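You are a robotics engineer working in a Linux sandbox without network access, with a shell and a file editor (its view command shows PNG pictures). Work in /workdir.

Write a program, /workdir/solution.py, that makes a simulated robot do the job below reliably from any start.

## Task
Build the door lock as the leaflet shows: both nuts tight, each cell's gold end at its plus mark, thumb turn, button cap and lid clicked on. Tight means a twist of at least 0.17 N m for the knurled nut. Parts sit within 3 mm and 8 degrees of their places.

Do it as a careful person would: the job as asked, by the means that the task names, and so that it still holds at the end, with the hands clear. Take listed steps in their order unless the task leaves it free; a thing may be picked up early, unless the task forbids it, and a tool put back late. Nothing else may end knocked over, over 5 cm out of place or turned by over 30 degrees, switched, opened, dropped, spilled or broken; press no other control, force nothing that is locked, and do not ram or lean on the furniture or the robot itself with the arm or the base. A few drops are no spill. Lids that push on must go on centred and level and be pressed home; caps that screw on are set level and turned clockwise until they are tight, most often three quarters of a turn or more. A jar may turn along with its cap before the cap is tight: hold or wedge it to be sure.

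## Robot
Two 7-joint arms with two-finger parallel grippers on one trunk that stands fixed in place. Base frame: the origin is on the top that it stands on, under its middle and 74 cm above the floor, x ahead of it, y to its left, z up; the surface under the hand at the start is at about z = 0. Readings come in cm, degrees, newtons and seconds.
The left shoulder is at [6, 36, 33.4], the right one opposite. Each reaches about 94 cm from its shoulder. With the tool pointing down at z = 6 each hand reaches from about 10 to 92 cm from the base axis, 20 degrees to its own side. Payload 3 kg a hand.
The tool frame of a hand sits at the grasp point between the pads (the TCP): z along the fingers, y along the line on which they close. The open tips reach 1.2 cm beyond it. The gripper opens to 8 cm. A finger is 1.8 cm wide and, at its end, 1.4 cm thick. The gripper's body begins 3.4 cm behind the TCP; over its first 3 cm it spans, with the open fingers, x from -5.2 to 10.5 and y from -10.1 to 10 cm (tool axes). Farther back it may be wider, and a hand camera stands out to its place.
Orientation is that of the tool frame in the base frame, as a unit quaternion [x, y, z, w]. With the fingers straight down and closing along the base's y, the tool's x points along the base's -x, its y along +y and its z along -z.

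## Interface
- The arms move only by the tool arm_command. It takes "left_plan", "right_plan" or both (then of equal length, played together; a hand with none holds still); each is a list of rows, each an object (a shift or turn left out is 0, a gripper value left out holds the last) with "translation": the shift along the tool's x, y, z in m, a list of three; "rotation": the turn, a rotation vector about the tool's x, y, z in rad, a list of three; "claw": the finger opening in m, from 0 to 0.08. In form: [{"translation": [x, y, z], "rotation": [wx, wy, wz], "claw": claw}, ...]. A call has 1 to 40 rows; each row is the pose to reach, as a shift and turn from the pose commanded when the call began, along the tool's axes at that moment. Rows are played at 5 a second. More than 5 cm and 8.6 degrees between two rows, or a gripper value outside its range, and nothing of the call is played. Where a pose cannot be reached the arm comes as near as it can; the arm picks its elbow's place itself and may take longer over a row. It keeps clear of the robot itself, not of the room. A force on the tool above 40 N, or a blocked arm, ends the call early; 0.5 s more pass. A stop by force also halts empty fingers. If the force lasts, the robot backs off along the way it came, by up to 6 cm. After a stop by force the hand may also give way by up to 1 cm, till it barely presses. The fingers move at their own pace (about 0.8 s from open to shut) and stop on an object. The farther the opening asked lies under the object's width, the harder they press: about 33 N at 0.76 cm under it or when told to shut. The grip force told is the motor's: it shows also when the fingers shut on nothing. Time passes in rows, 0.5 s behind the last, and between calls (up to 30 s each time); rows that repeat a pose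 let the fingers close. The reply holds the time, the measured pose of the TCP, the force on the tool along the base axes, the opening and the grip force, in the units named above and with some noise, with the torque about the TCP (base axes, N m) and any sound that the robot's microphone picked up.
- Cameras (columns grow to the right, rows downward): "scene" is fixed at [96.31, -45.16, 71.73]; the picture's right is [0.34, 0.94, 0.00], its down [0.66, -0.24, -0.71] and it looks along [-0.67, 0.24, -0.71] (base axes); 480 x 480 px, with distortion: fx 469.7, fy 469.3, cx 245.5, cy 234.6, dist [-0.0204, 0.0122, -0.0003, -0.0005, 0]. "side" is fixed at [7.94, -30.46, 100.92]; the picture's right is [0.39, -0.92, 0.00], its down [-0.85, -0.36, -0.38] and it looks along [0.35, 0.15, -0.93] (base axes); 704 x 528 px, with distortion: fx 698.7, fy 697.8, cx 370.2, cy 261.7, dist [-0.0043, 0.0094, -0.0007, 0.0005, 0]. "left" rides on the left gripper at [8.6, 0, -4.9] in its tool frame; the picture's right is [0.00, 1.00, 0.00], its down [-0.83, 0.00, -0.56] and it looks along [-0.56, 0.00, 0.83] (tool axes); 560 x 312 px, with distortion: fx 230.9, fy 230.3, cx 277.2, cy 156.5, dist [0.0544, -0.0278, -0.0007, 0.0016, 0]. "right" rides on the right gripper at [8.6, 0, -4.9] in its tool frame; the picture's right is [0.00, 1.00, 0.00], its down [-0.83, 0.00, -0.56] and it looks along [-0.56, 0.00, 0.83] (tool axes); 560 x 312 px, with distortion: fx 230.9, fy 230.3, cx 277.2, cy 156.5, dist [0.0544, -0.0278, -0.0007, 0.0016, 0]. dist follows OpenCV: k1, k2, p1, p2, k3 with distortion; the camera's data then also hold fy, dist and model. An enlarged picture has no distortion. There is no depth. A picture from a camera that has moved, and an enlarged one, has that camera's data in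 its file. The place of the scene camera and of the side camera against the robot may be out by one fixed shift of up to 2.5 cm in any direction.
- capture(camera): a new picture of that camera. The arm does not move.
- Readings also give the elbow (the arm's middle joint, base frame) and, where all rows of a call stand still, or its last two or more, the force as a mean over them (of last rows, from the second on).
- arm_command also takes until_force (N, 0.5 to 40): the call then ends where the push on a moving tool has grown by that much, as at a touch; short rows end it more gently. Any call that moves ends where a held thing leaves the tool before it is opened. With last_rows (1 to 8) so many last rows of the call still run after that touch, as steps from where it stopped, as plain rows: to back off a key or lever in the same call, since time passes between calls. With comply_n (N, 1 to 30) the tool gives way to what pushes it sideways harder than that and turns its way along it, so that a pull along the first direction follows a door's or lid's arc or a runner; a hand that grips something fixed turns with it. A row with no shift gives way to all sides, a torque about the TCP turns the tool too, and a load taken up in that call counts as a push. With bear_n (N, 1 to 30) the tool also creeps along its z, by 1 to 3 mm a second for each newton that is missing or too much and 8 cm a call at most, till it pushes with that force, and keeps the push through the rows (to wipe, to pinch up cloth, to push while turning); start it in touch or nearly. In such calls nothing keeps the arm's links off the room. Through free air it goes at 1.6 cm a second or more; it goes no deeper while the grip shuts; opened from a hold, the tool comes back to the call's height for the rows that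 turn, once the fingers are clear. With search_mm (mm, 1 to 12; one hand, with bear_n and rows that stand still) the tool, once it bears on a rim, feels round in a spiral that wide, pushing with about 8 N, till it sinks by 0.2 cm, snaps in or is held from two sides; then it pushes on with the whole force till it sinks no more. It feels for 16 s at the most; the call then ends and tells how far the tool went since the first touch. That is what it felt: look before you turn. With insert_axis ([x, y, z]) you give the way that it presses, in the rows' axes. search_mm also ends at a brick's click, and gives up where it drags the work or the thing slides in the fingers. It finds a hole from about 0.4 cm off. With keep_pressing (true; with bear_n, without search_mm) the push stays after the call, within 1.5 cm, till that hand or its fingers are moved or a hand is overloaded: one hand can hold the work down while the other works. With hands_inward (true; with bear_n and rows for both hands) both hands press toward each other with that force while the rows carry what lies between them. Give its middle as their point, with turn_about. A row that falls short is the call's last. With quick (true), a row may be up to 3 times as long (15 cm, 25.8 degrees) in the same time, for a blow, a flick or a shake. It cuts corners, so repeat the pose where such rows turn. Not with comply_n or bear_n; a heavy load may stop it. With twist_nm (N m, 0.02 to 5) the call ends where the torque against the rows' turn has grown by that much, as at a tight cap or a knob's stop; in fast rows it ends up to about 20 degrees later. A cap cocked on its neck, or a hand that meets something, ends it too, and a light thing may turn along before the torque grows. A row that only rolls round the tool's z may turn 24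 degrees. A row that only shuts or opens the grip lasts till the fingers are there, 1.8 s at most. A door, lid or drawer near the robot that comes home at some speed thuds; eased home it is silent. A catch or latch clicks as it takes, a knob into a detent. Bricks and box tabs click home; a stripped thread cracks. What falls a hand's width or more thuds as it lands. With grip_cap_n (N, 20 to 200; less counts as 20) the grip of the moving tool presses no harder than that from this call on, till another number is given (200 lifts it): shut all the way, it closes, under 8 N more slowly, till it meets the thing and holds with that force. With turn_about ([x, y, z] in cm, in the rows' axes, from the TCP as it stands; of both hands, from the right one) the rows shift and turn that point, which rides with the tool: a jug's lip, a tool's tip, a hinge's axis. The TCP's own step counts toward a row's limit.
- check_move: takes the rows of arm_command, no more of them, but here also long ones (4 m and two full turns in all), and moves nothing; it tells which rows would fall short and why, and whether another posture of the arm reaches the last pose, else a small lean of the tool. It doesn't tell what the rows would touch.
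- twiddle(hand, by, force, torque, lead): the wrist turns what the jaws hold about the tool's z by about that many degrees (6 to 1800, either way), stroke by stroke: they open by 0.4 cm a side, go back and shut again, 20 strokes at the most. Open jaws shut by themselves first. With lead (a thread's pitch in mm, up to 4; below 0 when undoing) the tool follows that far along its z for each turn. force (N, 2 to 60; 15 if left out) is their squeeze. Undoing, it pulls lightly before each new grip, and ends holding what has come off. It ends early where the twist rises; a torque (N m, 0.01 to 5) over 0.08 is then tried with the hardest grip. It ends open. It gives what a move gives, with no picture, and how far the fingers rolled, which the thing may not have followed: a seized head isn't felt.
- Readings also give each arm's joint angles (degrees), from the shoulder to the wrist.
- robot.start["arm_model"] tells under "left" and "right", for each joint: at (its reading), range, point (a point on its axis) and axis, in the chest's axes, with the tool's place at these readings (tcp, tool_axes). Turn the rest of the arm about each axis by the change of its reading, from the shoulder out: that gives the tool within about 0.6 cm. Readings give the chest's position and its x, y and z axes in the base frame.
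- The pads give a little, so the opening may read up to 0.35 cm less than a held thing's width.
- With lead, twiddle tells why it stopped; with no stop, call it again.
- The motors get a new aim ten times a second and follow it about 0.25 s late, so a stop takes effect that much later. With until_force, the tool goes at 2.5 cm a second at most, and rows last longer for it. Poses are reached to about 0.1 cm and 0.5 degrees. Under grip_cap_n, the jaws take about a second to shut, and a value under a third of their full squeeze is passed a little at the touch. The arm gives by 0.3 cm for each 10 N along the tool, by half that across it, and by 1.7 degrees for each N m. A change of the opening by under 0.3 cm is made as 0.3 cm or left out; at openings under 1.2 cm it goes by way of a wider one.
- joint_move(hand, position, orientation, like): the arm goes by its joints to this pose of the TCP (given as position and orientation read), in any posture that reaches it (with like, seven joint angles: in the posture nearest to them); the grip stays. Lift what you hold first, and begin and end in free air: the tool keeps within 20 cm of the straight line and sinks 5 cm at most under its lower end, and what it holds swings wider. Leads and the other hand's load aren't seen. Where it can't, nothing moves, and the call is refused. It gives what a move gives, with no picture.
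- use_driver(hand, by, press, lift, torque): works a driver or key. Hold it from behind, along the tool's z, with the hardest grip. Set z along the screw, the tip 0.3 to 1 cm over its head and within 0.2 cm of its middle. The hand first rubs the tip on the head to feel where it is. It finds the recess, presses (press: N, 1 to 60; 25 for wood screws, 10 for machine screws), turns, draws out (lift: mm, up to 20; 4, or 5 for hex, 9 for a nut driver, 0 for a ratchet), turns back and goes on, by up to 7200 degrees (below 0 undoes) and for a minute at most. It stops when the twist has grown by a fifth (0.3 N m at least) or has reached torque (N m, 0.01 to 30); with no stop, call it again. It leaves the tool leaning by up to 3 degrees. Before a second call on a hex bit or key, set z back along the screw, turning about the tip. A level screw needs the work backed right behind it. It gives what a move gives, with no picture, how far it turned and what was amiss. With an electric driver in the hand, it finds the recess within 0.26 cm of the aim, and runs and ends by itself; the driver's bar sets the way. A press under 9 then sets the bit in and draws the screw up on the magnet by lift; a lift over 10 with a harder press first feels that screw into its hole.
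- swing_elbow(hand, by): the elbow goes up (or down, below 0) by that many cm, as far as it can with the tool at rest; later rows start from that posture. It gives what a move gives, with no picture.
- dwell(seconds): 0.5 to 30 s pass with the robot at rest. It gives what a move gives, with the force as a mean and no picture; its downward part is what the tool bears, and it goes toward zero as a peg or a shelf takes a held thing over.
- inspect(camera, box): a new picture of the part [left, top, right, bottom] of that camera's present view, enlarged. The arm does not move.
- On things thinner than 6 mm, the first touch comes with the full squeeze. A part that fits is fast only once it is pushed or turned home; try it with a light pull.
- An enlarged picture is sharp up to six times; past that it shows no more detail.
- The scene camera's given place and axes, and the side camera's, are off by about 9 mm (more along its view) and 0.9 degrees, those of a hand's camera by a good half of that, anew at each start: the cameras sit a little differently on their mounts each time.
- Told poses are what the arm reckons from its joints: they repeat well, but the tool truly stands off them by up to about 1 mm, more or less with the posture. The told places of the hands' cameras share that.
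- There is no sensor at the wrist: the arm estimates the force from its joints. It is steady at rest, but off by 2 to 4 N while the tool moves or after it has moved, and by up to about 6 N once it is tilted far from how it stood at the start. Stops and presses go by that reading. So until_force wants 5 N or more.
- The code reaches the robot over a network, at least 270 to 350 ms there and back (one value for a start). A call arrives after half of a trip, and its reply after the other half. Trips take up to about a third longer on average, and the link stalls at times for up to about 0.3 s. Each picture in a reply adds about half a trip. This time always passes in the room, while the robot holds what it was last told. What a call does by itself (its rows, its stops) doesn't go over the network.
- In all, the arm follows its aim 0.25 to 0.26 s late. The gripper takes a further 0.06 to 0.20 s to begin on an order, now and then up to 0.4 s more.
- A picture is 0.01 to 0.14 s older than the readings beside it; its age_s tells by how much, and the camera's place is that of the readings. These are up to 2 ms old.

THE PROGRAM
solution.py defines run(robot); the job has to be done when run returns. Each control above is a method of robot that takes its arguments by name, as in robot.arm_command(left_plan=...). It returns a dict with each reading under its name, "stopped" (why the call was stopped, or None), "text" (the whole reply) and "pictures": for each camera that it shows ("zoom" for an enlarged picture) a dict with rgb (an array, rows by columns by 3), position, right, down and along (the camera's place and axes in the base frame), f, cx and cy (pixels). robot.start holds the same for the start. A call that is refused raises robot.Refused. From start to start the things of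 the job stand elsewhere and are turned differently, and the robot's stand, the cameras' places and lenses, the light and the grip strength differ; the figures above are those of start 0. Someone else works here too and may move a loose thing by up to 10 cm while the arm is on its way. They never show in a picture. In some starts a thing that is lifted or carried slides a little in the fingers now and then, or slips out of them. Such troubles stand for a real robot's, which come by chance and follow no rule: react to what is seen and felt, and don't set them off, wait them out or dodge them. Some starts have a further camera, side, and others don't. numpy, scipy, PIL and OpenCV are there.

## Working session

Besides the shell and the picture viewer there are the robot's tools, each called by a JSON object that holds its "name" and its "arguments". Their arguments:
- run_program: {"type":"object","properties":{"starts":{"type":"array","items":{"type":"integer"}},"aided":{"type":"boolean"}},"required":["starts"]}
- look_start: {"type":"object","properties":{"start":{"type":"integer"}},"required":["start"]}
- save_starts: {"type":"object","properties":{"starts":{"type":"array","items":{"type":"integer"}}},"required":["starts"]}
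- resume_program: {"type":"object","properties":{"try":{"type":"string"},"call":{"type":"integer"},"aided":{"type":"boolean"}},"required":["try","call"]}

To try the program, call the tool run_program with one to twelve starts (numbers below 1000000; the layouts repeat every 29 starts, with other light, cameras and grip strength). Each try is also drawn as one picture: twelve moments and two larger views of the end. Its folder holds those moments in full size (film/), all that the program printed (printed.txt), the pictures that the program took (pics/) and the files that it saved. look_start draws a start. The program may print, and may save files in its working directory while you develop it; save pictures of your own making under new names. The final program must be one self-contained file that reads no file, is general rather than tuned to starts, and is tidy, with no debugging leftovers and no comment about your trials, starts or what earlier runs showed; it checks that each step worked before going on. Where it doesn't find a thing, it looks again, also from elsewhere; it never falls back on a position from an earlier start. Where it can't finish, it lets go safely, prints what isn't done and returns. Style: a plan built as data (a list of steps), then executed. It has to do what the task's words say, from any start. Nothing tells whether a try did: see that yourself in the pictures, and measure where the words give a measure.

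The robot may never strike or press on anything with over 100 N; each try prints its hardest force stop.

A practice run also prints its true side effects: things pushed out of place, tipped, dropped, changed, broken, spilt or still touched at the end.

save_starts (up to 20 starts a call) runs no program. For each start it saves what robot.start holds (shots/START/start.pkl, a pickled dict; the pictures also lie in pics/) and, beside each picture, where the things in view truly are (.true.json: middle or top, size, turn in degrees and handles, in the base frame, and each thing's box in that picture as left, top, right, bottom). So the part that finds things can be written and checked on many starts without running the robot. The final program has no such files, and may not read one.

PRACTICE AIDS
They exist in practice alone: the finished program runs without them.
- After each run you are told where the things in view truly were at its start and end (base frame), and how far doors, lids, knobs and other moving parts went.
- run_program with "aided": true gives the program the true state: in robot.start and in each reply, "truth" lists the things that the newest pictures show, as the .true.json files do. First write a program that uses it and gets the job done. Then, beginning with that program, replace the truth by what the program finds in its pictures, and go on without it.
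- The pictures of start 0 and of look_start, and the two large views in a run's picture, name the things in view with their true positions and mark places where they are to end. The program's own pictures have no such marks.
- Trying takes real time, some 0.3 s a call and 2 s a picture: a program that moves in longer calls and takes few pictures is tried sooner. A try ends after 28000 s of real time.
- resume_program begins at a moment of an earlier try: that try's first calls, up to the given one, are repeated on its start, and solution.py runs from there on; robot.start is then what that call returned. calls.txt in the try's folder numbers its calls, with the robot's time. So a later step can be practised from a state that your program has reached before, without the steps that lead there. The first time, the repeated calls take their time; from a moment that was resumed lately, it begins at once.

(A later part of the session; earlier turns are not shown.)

```bash
cd /workdir && cat src/e_vision.py src/f_bench.py
```

```text
# ---------------------------------------------------------------- finding things by their colours
# A colour is a range of brightness, red and blue (logs, against green), all taken against the table top's colour.

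COLOURS = {
    'black': ((-9, -1.05), (-0.35, 0.3), (-0.3, 0.3)),
    'hole': ((-9, -0.9), (-1, 1), (-1, 1)),
    'grey': ((-0.9, 0.3), (0.0, 0.2), (0.1, 0.3)),
    'steel': ((-0.85, 0.9), (0.07, 0.22), (0.05, 0.26)),
    'white': ((-0.15, 0.9), (0.08, 0.24), (-0.02, 0.18)),
    'paper': ((-0.9, 0.9), (0.08, 0.26), (-0.05, 0.18)),
    'gold': ((-1.7, 0.8), (0.12, 0.48), (-1.6, -0.14)),
    'wood': ((-0.9, 0.5), (0.24, 0.55), (-0.5, -0.12)),
    'orange': ((-1.9, 0.5), (0.5, 1.5), (-2.2, -0.35)),
    'red': ((-1.4, 0.3), (0.5, 1.9), (-0.25, 0.2)),
    'teal': ((-1.4, 0.2), (-1.4, -0.3), (0.05, 0.35)),
    'blue': ((-1.8, 0.2), (-1.3, -0.1), (0.45, 1.2)),
    'board': ((-2.3, -0.35), (-1.7, -0.35), (-0.8, -0.08)),
}


def shade(picture, colour):
    """How well each pixel has this colour, from 0 to 1."""
    if not picture.shades:
        logs = np.log(cv2.GaussianBlur(picture.rgb.astype(np.float32), (0, 0), 0.6) + 4)
        few = logs[::3, ::3].reshape(-1, 3)
        green = few[:, 1] - (few[:, 0] + few[:, 2]) / 2
        top = few[(green > 0.07) & (green < 0.3) & (few[:, 1] > 4.2)]
        logs -= np.median(top, axis=0) if len(top) > 0.03 * len(few) else np.log([150, 172, 152])
        light, red, blue = logs.mean(2), logs[..., 0] - logs[..., 1], logs[..., 2] - logs[..., 1]
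        picture.shades['tones'] = light, red, blue
        dark = np.clip(-light, 0, 1.5)
        picture.shades['table'] = np.min([(0.095 - (red + blue) / 2) / 0.04, (0.15 + 0.08 * dark - np.abs(red - blue)) / 0.05,
                                          ((red + blue) / 2 + 0.16 + 0.15 * dark) / 0.06, (light + 1.5) / 0.4],
                                         axis=0).clip(0, 1)
    if colour not in picture.shades:
        tones, table = picture.shades['tones'], picture.shades['table']
        beyond = [np.maximum(lo - value, value - hi) / soft
                  for value, (lo, hi), soft in zip(tones, COLOURS[colour], (0.3, 0.06, 0.06))]
        own = (1 - np.max(beyond, axis=0)).clip(0, 1)
        if colour not in ('black', 'hole'):
            own = np.maximum(own, 0.25) * (1 - 0.9 * table)
        if colour == 'gold':
            glare = (picture.rgb[..., 0] > 230) & (tones[1] - tones[2] > 0.14)
            own = np.maximum(own, 0.8 * glare)
        picture.shades[colour] = own
    return picture.shades[colour]


@cache
def probes(kind):
    """Points by colour on what shows of a kind from above, and points that ring its outline."""
    cell = kind.radius / 50
    corner = kind.points.min(0)[:2] - 22 * cell
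    size = ((np.ptp(kind.points, axis=0)[1::-1]) / cell).astype(int) + 45
    which = np.zeros(size, np.uint8)
    for k, solid in enumerate(kind.solids):
        rim = cv2.convexHull(((solid.points[:, :2] - corner) / cell * 16).astype(np.int32))
        cv2.fillConvexPoly(which, rim, k + 1, shift=4)

    def spread(mask, count):
        xy = np.c_[columns, rows] * cell + corner
        chosen, gap = [0], norm(xy - xy[0])
        while len(chosen) < min(count, len(xy)):
            chosen.append(gap.argmax())
            gap = np.minimum(gap, norm(xy - xy[chosen[-1]]))
        return xy[chosen], rows[chosen], columns[chosen]

    def height(k, xy):
        solid = kind.solids[k]
        up = solid.planes if solid.facing is None else np.array([np.r_[solid.facing, -solid.facing @ solid.points[0]]])
        up = up[up[:, 2] > 0.05]
        return np.min(-(up[:, :2] @ xy + up[:, 3]) / up[:, 2])

    inner = {}
    for colour in sorted({s.colour for s in kind.solids} - {''}):
        mask = np.isin(which, [k + 1 for k, s in enumerate(kind.solids) if s.colour == colour])
        depth = ndimage.distance_transform_edt(mask) * cell
        if mask.any():
            count = int(np.clip(np.sqrt(mask.sum()) / 2.5, 4, 30))
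            xy, rows, columns = spread(depth >= min(0.15 + kind.radius / 30, 0.6 * depth.max()), count)
            inner[colour] = np.c_[xy, [height(k - 1, p) for k, p in zip(which[rows, columns], xy)]]
    away, nearest = ndimage.distance_transform_edt(which == 0, return_indices=True)
    xy, rows, columns = spread(np.abs(away - min(0.25 / cell + 2, 20)) < 1, 24)
    tops = [max(height(which[r, c] - 1, np.array([c, r]) * cell + corner), 0) for r, c in nearest[:, rows, columns].T]
    return inner, np.c_[xy, np.zeros(len(xy))], np.c_[xy, tops]


def match(picture, kind, places, z=0.0):
    """How well the picture shows this kind standing at each place (x, y, yaw), from 0 to 1."""
    view = inv(picture.at).astype(np.float32)
    c, s = (f(np.radians(places[:, 2:])).astype(np.float32) for f in (np.cos, np.sin))
    x, y = places[:, :1].astype(np.float32), places[:, 1:2].astype(np.float32)

    def seen(colour, p):
        p = p.astype(np.float32)
        world = np.stack([x + c * p[:, 0] - s * p[:, 1], y + s * p[:, 0] + c * p[:, 1], 0 * x + z + p[:, 2]], -1)
        uv = picture.pixels(world @ view[:3, :3].T + view[:3, 3]).astype(np.float32)
        return np.vstack([cv2.remap(shade(picture, colour), part, None, cv2.INTER_LINEAR)
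                          for part in np.array_split(uv, 1 + len(uv) // 30000)])

    inner, low, high = probes(kind)
    shares = [seen(colour, p).mean(1) for colour, p in inner.items()]
    weights = np.sqrt([len(p) for p in inner.values()])
    inside = np.exp(np.average(np.log(np.array(shares) * 0.9 + 0.1), axis=0, weights=weights))
    if z > 1:
        return inside
    return inside * (0.2 + 0.8 * np.maximum(seen('table', low), seen('table', high)).mean(1))


def spot(picture, kind, middle, reach, count=1, yaws=None, z=0.0, usable=None):
    """The best matches (score, pose) of a kind that stands at height z within reach of a point."""
    step = max(0.25, kind.radius / 9)
    line = np.arange(-reach, reach + step / 2, step)
    grid = np.stack(np.meshgrid(line, line), -1).reshape(-1, 2) + np.asarray(middle)[:2]
    inner = probes(kind)[0]
    colour = min(inner, key=lambda name: (name in ('hole', 'white', 'steel', 'grey', 'paper', 'gold'), -len(inner[name])))
    key = inner[colour][norm(inner[colour] - inner[colour].mean(0)).argmin()]
    local = apply(inv(picture.at), np.c_[grid, np.full(len(grid), z + key[2])])
    uv = picture.pixels(local)
    ahead = picture.inside(uv) & (local[:, 2] > 3)
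    seeds = grid[ahead][shade(picture, colour)[tuple(np.rint(uv[ahead, ::-1]).astype(int).T)] > 0.55]
    if usable:
        seeds = seeds[usable(np.c_[seeds, np.full(len(seeds), z + key[2])])]
    seeds = seeds[::1 + len(seeds) // 2500]
    places = np.vstack([np.c_[seeds - pose(yaw=yaw)[:2, :2] @ key[:2], np.full(len(seeds), yaw)]
                        for yaw in (np.arange(0, kind.period, ROUND) if yaws is None else yaws)])
    found = []
    scores = match(picture, kind, places, z) if len(places) else np.zeros(0)
    while len(found) < count + 1 and len(scores) and scores.max() > 0.2:
        best = places[scores.argmax()]
        scores[norm(places[:, :2] - best[:2]) < min(kind.radius, 1.2 + kind.radius / 4)] = 0
        for scale in (1, 0.5, 0.25):
            near = best + scale * np.array(list(itertools.product(
                step * np.arange(-2, 3) / 2, step * np.arange(-2, 3) / 2, [0] if kind.period == ROUND else [-8, -4, 0, 4, 8])))
            value = match(picture, kind, near, z)
            best = np.average(near, axis=0, weights=np.exp((value - value.max()) / 0.01))
        found.append((float(value.max()), pose((*best[:2], z), best[2])))
    return sorted(found, key=lambda item: -item[0])


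# ---------------------------------------------------------------- fitting a shape to the edges in pictures

def outline(picture, solids, T, hiding):
    """Points on the edges that should show, and the edges' normals in the picture."""
    view = inv(picture.at) @ T
    eye = inv(view)[:3, 3]
    points, normals = [np.zeros((0, 3))], [np.zeros((0, 2))]
    for solid in solids:
        local = apply(view, solid.points)
        toward = eye - solid.points[0]
        if not solid.sharp or local[:, 2].min() < 0.5 or solid.facing is not None and toward @ solid.facing < 0.15 * norm(toward):
            continue
        flat = local[:, :2] / local[:, 2:] * picture.focal
        first = cv2.convexHull(flat.astype(np.float32), returnPoints=False)[:, 0]
        second = np.roll(first, -1)
        run = flat[second] - flat[first]
        ends = np.r_[0, np.cumsum(norm(run))]
        at = np.arange(2, ends[-1], max(4, ends[-1] / 250))
        side = np.searchsorted(ends, at) - 1
        share = ((at - ends[side]) / norm(run[side]))[:, None]
        points.append(solid.points[first[side]] * (1 - share) + solid.points[second[side]] * share)
        normals.append(run[side, ::-1] * [1, -1] / norm(run[side])[:, None])
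    points, normals = np.vstack(points), np.vstack(normals)
    local = apply(view, points)
    keep = picture.inside(picture.pixels(local), 4) & (norm(local[:, :2]) < 1.5 * local[:, 2])
    keep[keep] = ~blocked(eye, points[keep], solids)
    keep[keep] = ~blocked(picture.at[:3, 3], apply(T, points[keep]), hiding)
    return points[keep], normals[keep]


def nearest_edges(picture, uv, normals, reach):
    """The offsets along the normals of the best edges within `reach` pixels, and their contrast."""
    pitch = max(0.5, reach.max() / 30)
    lag = max(1, round(1 / pitch))
    steps = np.arange(-int(reach.max() / pitch) - lag - 1, int(reach.max() / pitch) + lag + 2) * pitch
    along = normals[:, ::-1] * [-1, 1]
    profile = sum(sample(picture.light, (uv + k * along)[:, None] + steps[:, None] * normals[:, None]) for k in (-1, 0, 1)) / 3
    rise, contrast = (norm(p[:, 2 * lag:] - p[:, :-2 * lag]) for p in (profile, tone(profile)))
    steps = steps[lag:-lag]
    peaks = contrast[:, 1:-1] * (rise[:, 1:-1] >= rise[:, :-2]) * (rise[:, 1:-1] > rise[:, 2:])
    peaks *= np.abs(steps[1:-1]) <= reach[:, None]
    best = np.argmax(np.sqrt(peaks) * np.exp(-(steps[1:-1] / reach[:, None]) ** 2), axis=1)
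    rows = np.arange(len(uv))
    before, top, after = (rise[rows, best + k] for k in range(3))
    between_steps = (0.5 * (before - after) / np.minimum(before - 2 * top + after, -1e-9)).clip(-0.5, 0.5)
    return steps[best + 1] + pitch * between_steps, peaks[rows, best]


def fit(views, solids, guess, spread, reach=0.3, start=None):
    """The pose that lays a shape on the edges of the views (picture, solids in the way), and the share of edges found.

    `spread` tells how far the pose may be off the guess, along and about the shape's axes.
    """
    T = guess if start is None else start
    trust = 1 / np.square(np.array(spread, float))
    found = 0.0
    for span in np.geomspace(reach, 0.06, 3 + int(np.log2(reach / 0.06) * 1.5)):
        slopes, misses, weights, scales, hits = [], [], [], [], []
        for picture, hiding in views:
            points, normals = outline(picture, solids, T, hiding)
            if len(points) < 8:
                continue
            view = inv(picture.at) @ T
            local = apply(view, points)
            uv, size = picture.pixels(local), local[:, 2] / picture.focal[0]
            offset, contrast = nearest_edges(picture, uv, normals, np.maximum(span / size, 1.6))
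            moves = [picture.pixels(apply(view @ twist(v), points)) - uv for v in 1e-3 * np.eye(6)]
            slopes.append(np.array([(m * normals).sum(1) * size / 1e-3 for m in moves]).T)
            misses.append(offset * size)
            scales.append(np.maximum(span / 3.5, 0.6 * size))
            hits.append(contrast > 0.6)
            weights.append(hits[-1] * np.minimum(contrast / 2, 1) * min(1, 150 / len(points)) / (0.03 ** 2 + size ** 2 / 2))
        if not slopes:
            return T, 0.0
        J, miss, weight, scale, hit = (np.concatenate(a) for a in (slopes, misses, weights, scales, hits))
        step, off = np.zeros(6), untwist(inv(guess) @ T)
        for ease in (3, 2, 1.5, 1, 1, 1):
            w = weight / (1 + ((miss - J @ step) / (ease * scale)) ** 2) ** 2
            step = np.linalg.solve(J.T @ (J * w[:, None]) + np.diag(trust), J.T @ (w * miss) - trust * off)
        T = T @ twist(step)
        found = float(np.mean(hit & (np.abs(miss - J @ step) < scale + 0.02)))
    return T, found


def likeness(picture, kind, at):
    """How well the colours show this kind at about this pose."""
    near = np.array([*at[:2, 3], yaw_of(at)]) + 0.15 * np.array(list(itertools.product((-1, 0, 1), (-1, 0, 1), [0])))
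    return match(picture, kind, near, at[2, 3]).max()


def identify(view, kind, guess):
    """The pose of a level thing that stands at about the guess, or None if the view shows none there."""
    picture, tries = view[0], []
    for start in [guess] + [at for _, at in spot(picture, kind, guess[:3, 3], 1.5, z=guess[2, 3])]:
        for doubt in kind.doubts:
            at, edges = fit([view], kind.solids, start @ doubt, (0.8, 0.8, 0.03, 0.05, 0.05, 8), 0.5)
            tries.append((edges * (likeness(picture, kind, at) + 0.2), edges, at))
        score, edges, at = max(tries, key=lambda item: item[0])
        if score > 0.75:
            break
    LAST[:] = edges, score, at
    if edges > 0.8 or score > (0.6 if kind in (BUZZER, TURN) else 0.38) and edges > (0.55 if kind.radius < 3 else 0.4):
        return at @ pose(yaw=kind.period * round(wrap(yaw_of(guess) - yaw_of(at)) / kind.period))
    return None


LAST = []


# ---------------------------------------------------------------- how a hand's camera sits on its mount

def mount_by_fingers(picture, opening, mount=None):
    """The camera's offset from its told pose that lays the fingers on their edges in the picture."""
    tool, marks = picture.tool, finger_marks(opening)
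    if mount is None:
        offsets = np.stack(np.mgrid[-1.6:1.6:33j, -1.6:1.6:33j, -2.6:2.6:27j], -1).reshape(-1, 1, 3)
        picture.at, tones = tool @ MOUNT, tone(picture.light)
        points, normals = (a[::3] for a in outline(picture, marks, tool, []))
        uv = picture.pixels(apply(inv(MOUNT), points) - offsets)
        rise = norm(sample(tones, uv + 1.5 * normals) - sample(tones, uv - 1.5 * normals))
        pads, backs = (picture.pixels(apply(inv(MOUNT), np.vstack([(m.points + m.points.mean(0)) / 2 for m in marks[k::2]]))
                                      - offsets) for k in (0, 1))
        contrast = sample(tones[..., 1], backs).min(1) - sample(tones[..., 1], pads).max(1)
        mount = shift(*offsets[(np.minimum(rise, 4).mean(1) + np.minimum(contrast, 2) / 2).argmax(), 0])
    picture.at = tool @ MOUNT @ mount
    seen, found = fit([(picture, [])], marks, tool, (1, 1, 1, 0.01, 0.01, 2), 0.15)
    return inv(MOUNT) @ inv(seen) @ picture.at, found


def mount_by_base(picture, base):
    """The camera's offset with its tilt and height set right, given the pose in which it sees the base."""
    fingers = shift(*apply(picture.tool, [0.9, 0, 0.3]))
    level = pose(yaw=yaw_of(base)) @ inv(base)
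    level[:3, 3] = 0
    right = fingers @ level @ inv(fingers)
    sight = (fingers - picture.at)[:3, 3]
    return inv(picture.tool @ MOUNT) @ shift(*-sight / sight[2] * (right @ base)[2, 3]) @ right @ picture.at


# ---------------------------------------------------------------- what lies where

@dataclass(eq=False)
class Thing:
    kind: Kind
    at: np.ndarray
    fitted: bool = False

    @property
    def solids(self):
        return placed(self.kind.solids, self.at)

    @property
    def points(self):
        return apply(self.at, self.kind.points)

    @property
    def xy(self):
        return self.at[:2, 3]

    def surround(self, margin):
        """Points that enclose all that the thing may take up, and a margin."""
        points = np.vstack([apply(self.at @ doubt, self.kind.points) for doubt in self.kind.doubts])
        return (points[:, None] + circle(0, 0, 0, margin, 4)).reshape(-1, 3)


class Bench:
    """The things on the table, as last seen, and the places from which things have gone."""

    def __init__(self):
        self.things, self.gaps = [], []

    def forget(self, thing):
        self.things.remove(thing)
        self.gaps.append(thing.xy)

    def first(self, kind):
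        return next((t for t in self.things if t.kind is kind), None)

    def loose(self, kind):
        return [t for t in self.things if t.kind is kind and not t.fitted]

    def lacks(self, kind):
        return PARTS.get(kind, 1) - sum(t.kind is kind for t in self.things)

    def has_room(self, thing):
        """Whether a thing could lie there without being inside another; a cell may lie on the rack."""
        top = apply(thing.at, np.vstack(list(probes(thing.kind)[0].values()))) * [1, 1, 0]
        others = [t for t in self.near(thing.xy, thing.kind.radius, [thing]) if {t.kind, thing.kind} != {CELL, RACK}]
        return not others or blocked(np.array([*thing.xy, 999]), top, [s for t in others for s in t.solids]).mean() < 0.2

    def ground(self, thing):
        """The height at which a loose thing lies: on the table, on the base, or a cell on the rack."""
        if thing.at[2, 3] > 1:
            return thing.at[2, 3]
        rack = self.first(RACK)
        on_rack = rack and thing.kind is CELL and np.all(np.abs(apply(inv(rack.at), thing.at[:3, 3])[:2]) < (7.4, 1.2))
        return 0.5 if on_rack else 0.0

    def near(self, xy, reach, without=()):
        return [t for t in self.things if t not in without and norm(t.xy - xy[:2]) < reach + t.kind.radius]

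    def solids(self, xy, reach, without=()):
        return [s for t in self.near(xy, reach, without) for s in t.solids]

    def skin(self, xy, reach, without=()):
        return np.vstack([np.zeros((0, 3))] + [apply(t.at, t.kind.skin) for t in self.near(xy, reach, without)
                                               if t.kind is not LEAFLET])
```

```bash
cd /workdir && cat src/g_carry.py src/h_look.py
```

```text
# ---------------------------------------------------------------- choosing hand, grip and posture

@dataclass
class Reach:
    """How a hand comes down to a part that stands, or is to stand, at `part`, and how far it can roll there."""
    cost: float
    part: np.ndarray
    above: np.ndarray = None
    opening: float = 0.0
    roll: float = 0.0


@dataclass
class Carry:
    """One way to take a thing up and set it down. `hold` is the tool's pose in the thing's frame."""
    cost: float
    hand: str
    thing: Thing
    hold: np.ndarray
    width: float
    take: Reach
    put: Reach = None
    clicks: int = 0


def raised(T, height):
    """The tool drawn back to this height, along its own axis unless that is too flat."""
    back = -T[:3, 2]
    way = np.r_[back[:2] / max(back[2], norm(back[:2])), 1]
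    return shift(*way * (height - T[2, 3])) @ T


def lowest(tool, boxes):
    return tool[2, 3] + np.minimum(boxes[:, 0] * tool[2, :3], boxes[:, 1] * tool[2, :3]).sum(1).min()


def hand_gap(tool, boxes, points):
    """The least gap between the hand's boxes and the points or the table."""
    local = apply(inv(tool), points)
    local = local[(np.abs(local) < 13).all(1)]
    out = np.maximum(boxes[:, None, 0] - local, local - boxes[:, None, 1])
    return min((norm(out.clip(0)) + out.max(-1).clip(None, 0)).min(initial=9), 3 * lowest(tool, boxes))


def holding(at, grip, yaw, lean=0.0, aside=0.0):
    """The tool's pose in the frame of a part that lies at `at`, or None if the table is in the way of the fingers."""
    frame = most_upright(at @ pose(grip.centre, yaw))
    tool = frame @ POINTING_DOWN @ turn(y=lean) @ shift(aside, 0, grip.depth - TIP)
    back = max(0, 0.22 - lowest(tool, hand_boxes(grip.width + 1.8)[3:])) / max(-tool[2, 2], 0.1)
    return inv(at) @ tool @ shift(z=-back) if back < grip.depth - 0.2 and abs(frame[2, 1]) < 0.5 else None


def is_upright(at):
    return tilt_of(at) < 3


class Planner:
    def __init__(self, room, bench):
        self.room, self.bench = room, bench
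        self.failed = []

    def shun(self, carry):
        """Makes later plans differ from one that did not work."""
        self.failed += [(carry.hand, reach.part @ carry.hold) for reach in (carry.take, carry.put)]

    def descent(self, hand, tool, height):
        """The cost of the best way straight down to a tool pose, and the postures at its start and end."""
        best = np.inf, None, None
        if len(self.room.choices(hand, tool)[0]):
            choices, costs = self.room.choices(hand, raised(tool, height))
            for q, cost in zip(choices[:18:3], costs[:18:3]):
                if cost < best[0] - 1:
                    way = follow(hand, q, tool, 3)
                    best = min(best, (self.room.strain(hand, way).max(), q, way[-1]), key=lambda option: option[0])
        return best

    def free_roll(self, hand, q, tool, boxes, points):
        """How far the hand can roll on from a posture, in steps of ROUND."""
        angles = np.arange(0, 151, ROUND)
        strains = self.room.strain(hand, q + np.outer(angles, np.eye(7)[6]))
        free = [strain < np.inf and hand_gap(tool @ turn(z=a), boxes, points) > 0.1 for a, strain in zip(angles, strains)]
        return ROUND * ((free + [False]).index(False) - 1)

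    def reach(self, hand, thing, at, hold, width, spares, sink=0.0):
        """The best Reach to a thing at a pose, among the turns in which the thing looks the same.

        A thing that is to `sink` on a thread needs room for the hand to roll, down to that depth.
        """
        points = self.bench.skin(at[:3, 3], 12, [thing])
        best = Reach(np.inf, at)
        for yaw in np.arange(0, 360, thing.kind.period if is_upright(at) else 360):
            part = at @ pose(yaw=yaw)
            gaps = [hand_gap(part @ hold, hand_boxes(width + spare, width), points) for spare in spares]
            spare, gap = next(((s, g) for s, g in zip(spares, gaps) if g > 0.4), (spares[-1], gaps[-1]))
            crowding = 0.6 / gap + (spare < spares[0]) if gap > 0.03 else np.inf
            crowding += 4 * sum(h == hand and norm(untwist(inv(T) @ part @ hold) * [8, 8, 8, 1, 1, 1]) < 25 for h, T in self.failed)
            if crowding + 2 < best.cost:
                (cost, above, down), roll = self.descent(hand, part @ hold, thing.kind.lift + 2 * abs((part @ hold)[2, 0])), 0
                if sink and cost + crowding < best.cost:
                    roll = self.free_roll(hand, down, shift(z=-sink) @ part @ hold, hand_boxes(width + spare), points)
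                    cost += 500 / roll - 3 if roll > 40 else np.inf
                if cost + crowding < best.cost:
                    best = Reach(cost + crowding, part, above, width + spare, roll)
        return best

    def takes(self, thing, at, grips, slants, hands=HANDS):
        """Every way to take a thing up from a pose, as Carry with no place to go."""
        found, period = [], thing.kind.period
        for grip, (lean, aside) in itertools.product(grips, slants):
            yaws = ([yaw for yaw in grip.yaws if yaw < period] if is_upright(at) else
                    sorted({(yaw + more) % 360 for yaw in grip.yaws for more in range(0, 360, max(period, 45))}))
            for hand, yaw in itertools.product(hands, yaws):
                hold = holding(at, grip, yaw, lean, aside)
                take = hold is not None and self.reach(hand, thing, at, hold, grip.width, (1.8, 1.2, 0.7))
                if take and take.cost < np.inf:
                    extra = abs(lean) / 8 + 2 * abs(aside) + 2 * (grip is not thing.kind.grips[0])
                    found.append(Carry(take.cost + extra, hand, thing, hold, grip.width, take))
        return sorted(found, key=lambda carry: carry.cost)

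    def deliver(self, takes, goal, sink=0.0):
        """The best of these ways to take a thing that also sets it down at the goal."""
        best = None
        for take in takes:
            if best is None or take.cost + 2 < best.cost:
                put = self.reach(take.hand, take.thing, goal, take.hold, take.width, (0.9, 0.5), sink)
                if take.cost + put.cost < (np.inf if best is None else best.cost):
                    best = replace(take, cost=take.cost + put.cost, put=put)
        return best

    def fitting(self, step, thing, seat):
        """The hands, grips and slants with which a thing can be brought to its seat; the hand leans only where it must."""
        for leans in [(0,)] if step.finish else [(0,), (15, -15)]:
            ways = [(hand, grip, (lean, 0)) for hand in HANDS for grip in thing.kind.grips for lean in leans if grip.fits
                    and any(self.reach(hand, thing, seat, holding(seat, grip, yaw, lean), grip.width, (0.5,), step.sink).cost < np.inf
                            for yaw in grip.yaws if yaw < thing.kind.period)]
            if ways:
                return ways
        return []

    def direct(self, step, thing, at, seat, ways):
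        """A Carry from a pose straight to the seat."""
        takes = [take for hand, grip, slant in ways for take in self.takes(thing, at, [grip], [slant], [hand])]
        return self.deliver(sorted(takes, key=lambda carry: carry.cost), seat, step.sink)

    def free_spots(self, thing, margin=2):
        """Clear places on the table near the base, the best for both hands first."""
        base = self.bench.first(BASE).at
        spots = apply(base, list(itertools.product(range(-42, 43, 3), range(-15, 19, 3), [0])))
        others = self.bench.skin(base[:3, 3], 70, [thing])
        clear = cdist(spots[:, :2], others[::3, :2]).min(1) - thing.kind.radius
        awkward = sum(np.abs(norm((spots - s)[:, :2]) - 50) for s in SHOULDER.values()) / 6 - np.minimum(clear, 6)
        chosen = []
        for k in np.argsort(awkward):
            if clear[k] > margin and all(norm(spots[k] - spot) > 7 for spot in chosen):
                chosen.append(spots[k])
        return chosen

    def relay(self, step, thing, seat, ways):
        """A Carry to a free place from which the thing can be taken to its seat."""
        for lean, aside in ((0, 0), (15, 0), (0, 0.45), (15, 0.45), (25, 0.45), (35, 0.45), (45, 0.45)):
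            slants = sorted(set(itertools.product((lean, -lean), (aside, -aside))))
            takes, best = self.takes(thing, thing.at, thing.kind.grips, slants)[:6], None
            for count, spot in enumerate(self.free_spots(thing)[:12] if takes else []):
                for yaw in np.arange(0, thing.kind.period, 45):
                    there = pose(spot, yaw + yaw_of(seat))
                    first = self.deliver(takes, there)
                    if first and (best is None or first.cost + 6 < best.cost):
                        second = self.direct(step, thing, there, seat, ways)
                        if second and (best is None or first.cost + second.take.cost < best.cost):
                            best = replace(first, cost=first.cost + second.take.cost)
                if best and best.cost < 16 + 3 * count:
                    break
            if best:
                return best
        return None

    def tipped(self, take):
        """The pose over the origin in which a thing held like this is best let go to come upright, and its cost."""
        options = []
        for lean in range(-32, 65, 4):
            tool = tool_at((0, 0, 0), 0, lean)
            at = tool @ inv(take.hold)
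            bottom = apply(at, take.thing.kind.points)[:, 2].min()
            height = max(-bottom, 0.3 - lowest(tool, hand_boxes(take.width + 1)))
            options.append((tilt_of(at) / 3 + 6 * (bottom + height) + abs(lean) / 20, shift(*-at[:2, 3], height) @ at))
        return min(options, key=lambda option: option[0])

    def righting(self, thing):
        """A Carry to a free place that turns a fallen thing as far toward upright as the table lets the hand lean."""
        takes = self.takes(thing, thing.at, thing.kind.grips, [(lean, 0) for lean in (-24, -18, -10, 0, 15, 30, 45)])
        options = sorted(((take, *self.tipped(take)) for take in takes), key=lambda option: option[0].cost / 3 + option[1])
        spots = self.free_spots(thing, 5)[:8]
        for take, _, at in options[:12]:
            carries = list(filter(None, (self.deliver([take], pose(spot, yaw) @ at)
                                         for spot in spots for yaw in range(0, 360, 45))))
            if carries:
                return min(carries, key=lambda carry: carry.cost)
        return None

    def aside(self, carry):
        """The same Carry, to a free place on the table."""
        spots = self.free_spots(carry.thing)
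        ways = (self.deliver([replace(carry, cost=0)], pose(spot, yaw))
                for spot in spots for yaw in np.arange(0, carry.thing.kind.period, 90))
        return next(filter(None, ways), None)


# ---------------------------------------------------------------- looking round

LOOSE = sorted((RACK, *PARTS), key=lambda kind: -kind.radius)


class Station:
    """The robot at its table: moves the hands about and keeps track of what lies where."""

    def __init__(self, robot):
        self.room, self.bench = Room(), Bench()
        self.link = Link(robot, self.room)
        self.arms = {hand: Arm(hand, self.link, self.room) for hand in HANDS}

    @property
    def base(self):
        return self.bench.first(BASE)

    # -- moving

    def rise(self, arm, height=CLEAR_HEIGHT):
        if arm.at[2, 3] < height - 0.5:
            arm.line(raised(arm.aim, height + 2 * abs(arm.aim[2, 0])))

    def waits(self, hand):
        return np.abs(JOINT_WEIGHT * (self.room.posture[hand] - self.room.parked[hand])).max() < 15

    def park(self, arm):
        if not self.waits(arm.name):
            self.rise(arm)
            arm.travel(self.room.parked[arm.name])

    def go(self, arm, posture):
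        if not arm.load:
            self.rise(arm)
        self.park(self.arms[OTHER[arm.name]])
        arm.travel(posture)

    def go_look(self, point, distances, hands=HANDS, yaws=range(0, 360, 45), leans=(30, 15, 0)):
        """Brings a hand's camera over a point, and gives that arm."""
        options = []
        for hand, distance, lean, yaw in itertools.product(hands, distances, leans, yaws):
            tool = tool_at((0, 0, 0), yaw + yaw_of(self.base.at), lean)
            tool = shift(*(point - apply(tool @ MOUNT, [0, 0, distance]))) @ tool
            q, cost = self.room.choices(hand, tool)
            if len(q):
                options.append((cost[0] + (yaw % 180 > 0) + abs(leans[0] - lean) / 8 + 3 * self.waits(hand), hand, q[0]))
        if not options:
            raise Trouble('no hand can look there')
        _, hand, q = min(options, key=lambda option: option[0])
        self.go(self.arms[hand], q)
        return self.arms[hand]

    # -- seeing

    def view(self, arm, picture, thing):
        """A picture with the solids that may hide parts of a thing in it."""
        return picture, [*self.bench.solids(thing.xy, thing.kind.radius + 10, [thing]),
                         *placed(finger_solids(arm.width), picture.tool)]

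    def in_sight(self, arm, picture, points, without=()):
        """Which points show well in a hand's picture."""
        eye = picture.at[:3, 3]
        local = apply(inv(picture.at), points)
        clear = picture.inside(picture.pixels(local), 3) & (norm(local[:, :2]) < 1.4 * local[:, 2])
        clear &= norm((points - eye)[:, :2]) < 1.3 * (eye - points)[:, 2]
        solids = [*self.bench.solids(eye, 99, without), *self.room.tall, *placed(finger_solids(arm.width), picture.tool)]
        clear[clear] = ~blocked(eye, points[clear], solids) & ~self.room.hides(eye, points[clear], arm.name)
        return clear

    def shows(self, arm, picture, thing):
        """The share of a thing's top that would show in the picture; none if the picture's border cuts it."""
        if not picture.inside(picture.project(thing.surround(0))).all():
            return 0.0
        top = apply(thing.at, np.vstack(list(probes(thing.kind)[0].values())) + [0, 0, 0.05])
        return self.in_sight(arm, picture, top, [thing]).mean()

    def examine(self, arm, thing):
        """Takes a close look at where a thing is thought to be and sets its pose right; tells whether it is there."""
        picture = arm.close_up(thing.surround(1))
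        at = identify(self.view(arm, picture, thing), thing.kind, pose((*thing.xy, self.bench.ground(thing)), yaw_of(thing.at)))
        trace('examine', thing.kind.name, LAST[2][:3, 3], yaw_of(LAST[2]), *LAST[:2], at is not None, truly(self.link, thing.kind, LAST[2]))
        if at is not None:
            thing.at = at
        return at is not None

    def notice(self, arm):
        """Forgets the things that have left their places in the hand's view, and adds those that are lacking."""
        picture = arm.picture()
        for thing in [t for t in self.bench.things if t.kind in PARTS and not t.fitted]:
            unlike = likeness(picture, thing.kind, thing.at) < 0.4 or abs(thing.at[2, 3] - self.bench.ground(thing)) > 0.3
            if unlike and self.shows(arm, picture, thing) > 0.9 and not self.examine(arm, thing):
                self.bench.forget(thing)
        eye = picture.at[:3, 3]
        for kind in filter(self.bench.lacks, LOOSE):
            for score, at in spot(picture, kind, eye, 1.3 * eye[2], self.bench.lacks(kind) + 2,
                                  usable=lambda points: self.in_sight(arm, picture, points)):
                thing = Thing(kind, at)
                if (score > 0.36 and self.bench.lacks(kind) and self.bench.has_room(thing)
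                        and self.shows(arm, picture, thing) > 0.75 and (trace('  hit', kind.name, score) or True)
                        and self.examine(arm, thing) and self.bench.has_room(thing)):
                    self.bench.things.append(thing)
        return picture

    def search(self, kinds, around):
        """Looks over the table, near a point first and then again from other heights, till none of these kinds is lacking."""
        grid = apply(self.base.at, list(itertools.product(range(-51, 52, 3), range(-27, 34, 3), [0.7])))
        grid = grid[~blocked(np.array([*self.base.xy, 999]), grid, self.base.solids + self.room.tall)]
        for distances in ((30, 35), (23, 40)):
            unseen = grid
            while len(unseen) > len(grid) / 60 and any(map(self.bench.lacks, kinds)):
                worth = (cdist(unseen, unseen) < 18) @ np.exp(-norm(unseen[:, :2] - around[:2]) / 20)
                target = unseen[worth.argmax()]
                unseen = unseen[norm(unseen - target) > 6]
                with suppress(Trouble):
                    arm = self.go_look(target, distances)
                    trace('station', arm.name, apply(inv(self.base.at), target), self.link.readings['t'])
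                    unseen = unseen[~self.in_sight(arm, self.notice(arm), unseen)]

    # -- getting to know the place

    def survey(self):
        """Finds the base, the leaflet and the parts, and tells at which end of each slot the plus mark is."""
        leaflet = self.find_base()
        for arm in sorted(self.arms.values(), key=lambda arm: self.waits(arm.name)):
            plus_ends = next(filter(None, (self.calibrate(arm, way) for way in (0, 15, 30))), None)
            if not plus_ends:
                raise Trouble(f'the {arm.name} camera does not show the base clearly')
            self.notice(arm)
        self.room.tall = [LEAFLET_STAND.moved(self.base.at @ leaflet)]
        self.search(LOOSE, self.base.xy)
        return plus_ends

    def find_base(self):
        """Finds the base in any picture and makes sure of it from above; tells the leaflet's pose in its frame."""
        pictures, guesses = [Picture(data) for data in self.link.robot.start['pictures'].values()], []
        for attempt in range(6):
            guesses += [hit for picture in pictures for hit in spot(picture, BASE, (35, 0), 55)[:1]]
            guesses.sort(key=lambda hit: hit[0])
            trace('base', [round(g[0], 2) for g in guesses])
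            pictures = []
            with suppress(Trouble):
                if not guesses or guesses[-1][0] < 0.65 - 0.05 * attempt:
                    pictures = self.draw_back(15 * attempt)
                    continue
                guess = guesses.pop()[1]
                self.bench.things = [Thing(BASE, guess, True)]
                self.room.furnish(guess, BEHIND_BASE.moved(guess))
                pictures = [self.go_look(apply(guess, [0, 13, 0]), (38, 44), yaws=range(10 * attempt, 360, 45)).picture()]
                base = self.locate(pictures[0], BASE, guess, 6)
                leaflet = self.locate(pictures[0], LEAFLET, base @ shift(y=26), 12)
                trace('leaflet', untwist(inv(base) @ leaflet))
                self.base.at = base
                self.room.furnish(base, LEAFLET_STAND.moved(leaflet))
                return inv(base) @ leaflet
        raise Trouble('the base and the leaflet are not to be found')

    def draw_back(self, swing):
        """Takes the hands up and outward, and gives new pictures from all cameras."""
        for arm in self.arms.values():
            arm.travel(folded(arm.q[0] + swing * np.sign(SHOULDER[arm.name][1]), *FOLDS[3]))
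        return [Picture(self.link.call('capture', camera=name)['pictures'][name]) for name in self.link.robot.start['pictures']]

    def locate(self, picture, kind, guess, reach):
        """The pose of a large thing that stands within reach of a guess and is turned about the same."""
        hiding = placed(finger_solids(8), picture.tool)
        fits = [(*fit([(picture, hiding)], kind.solids, at, (3, 2, 0.3, 1, 1, 4), kind.radius / 12), score)
                for score, at in spot(picture, kind, guess[:3, 3], reach, 2, yaw_of(guess) + np.arange(-10, 11, 5))]
        trace('locate', kind.name, [(untwist(inv(guess) @ f[0])[[0, 1, 5]].round(1).tolist(), round(f[1], 2), round(f[2], 2)) for f in fits])
        at, edges, colours = max(fits, key=lambda item: item[1] * item[2], default=(None, 0, 0))
        if edges < 0.45 or colours < 0.3:
            raise Trouble(f'the {kind.name} is not in view')
        return pose((*at[:2, 3], 0), yaw_of(at))

    def calibrate(self, arm, way):
        """Finds how the camera sits on the hand, from the fingers and the level base, and reads the plus marks."""
        with suppress(Trouble):
            self.go_look(self.base.at[:3, 3], (23, 27), [arm.name], range(way, 360, 45))
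            arm.grip(7)
            whole = arm.picture()
            arm.mount, _ = mount_by_fingers(whole, arm.width)
            whole.at = whole.tool @ MOUNT @ arm.mount
            base = self.locate(whole, BASE, self.base.at, 5)
            holder, works = (arm.close_up(apply(base, [(x * side, y, 2) for x in (0, 11) for y in (-6, 6)])) for side in (-1, 1))
            marks = arm.close_up(apply(arm.at, np.vstack([m.points for m in finger_marks(arm.width)])))
            views = [(picture, placed(finger_solids(arm.width), picture.tool)) for picture in (whole, holder, works)]
            for _ in range(3):
                arm.mount, fingers = mount_by_fingers(marks, arm.width, arm.mount)
                for picture, _ in views:
                    picture.at = picture.tool @ MOUNT @ arm.mount
                seen, edges = fit(views, BASE.solids, base, (1, 1, 1, 2, 2, 3))
                arm.mount = mount_by_base(whole, seen)
                base = whole.tool @ MOUNT @ arm.mount @ inv(whole.at) @ seen
            gold = [[sample(shade(holder, 'gold'), holder.project(apply(seen, plus_mark(slot, end)))[None]).mean()
                     for end in (1, -1)] for slot in SLOTS]
            lead = np.array(gold) @ [1, -1]
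            trace('calibrated', arm.name, untwist(arm.mount), base[:3, 3], yaw_of(base), seen[2, 3], fingers, edges, lead)
            if fingers > 0.35 and edges > 0.6 and np.abs(lead).min() > 0.25:
                self.base.at = pose((*base[:2, 3], 0), yaw_of(base))
                return np.sign(lead).tolist()
        return None
```

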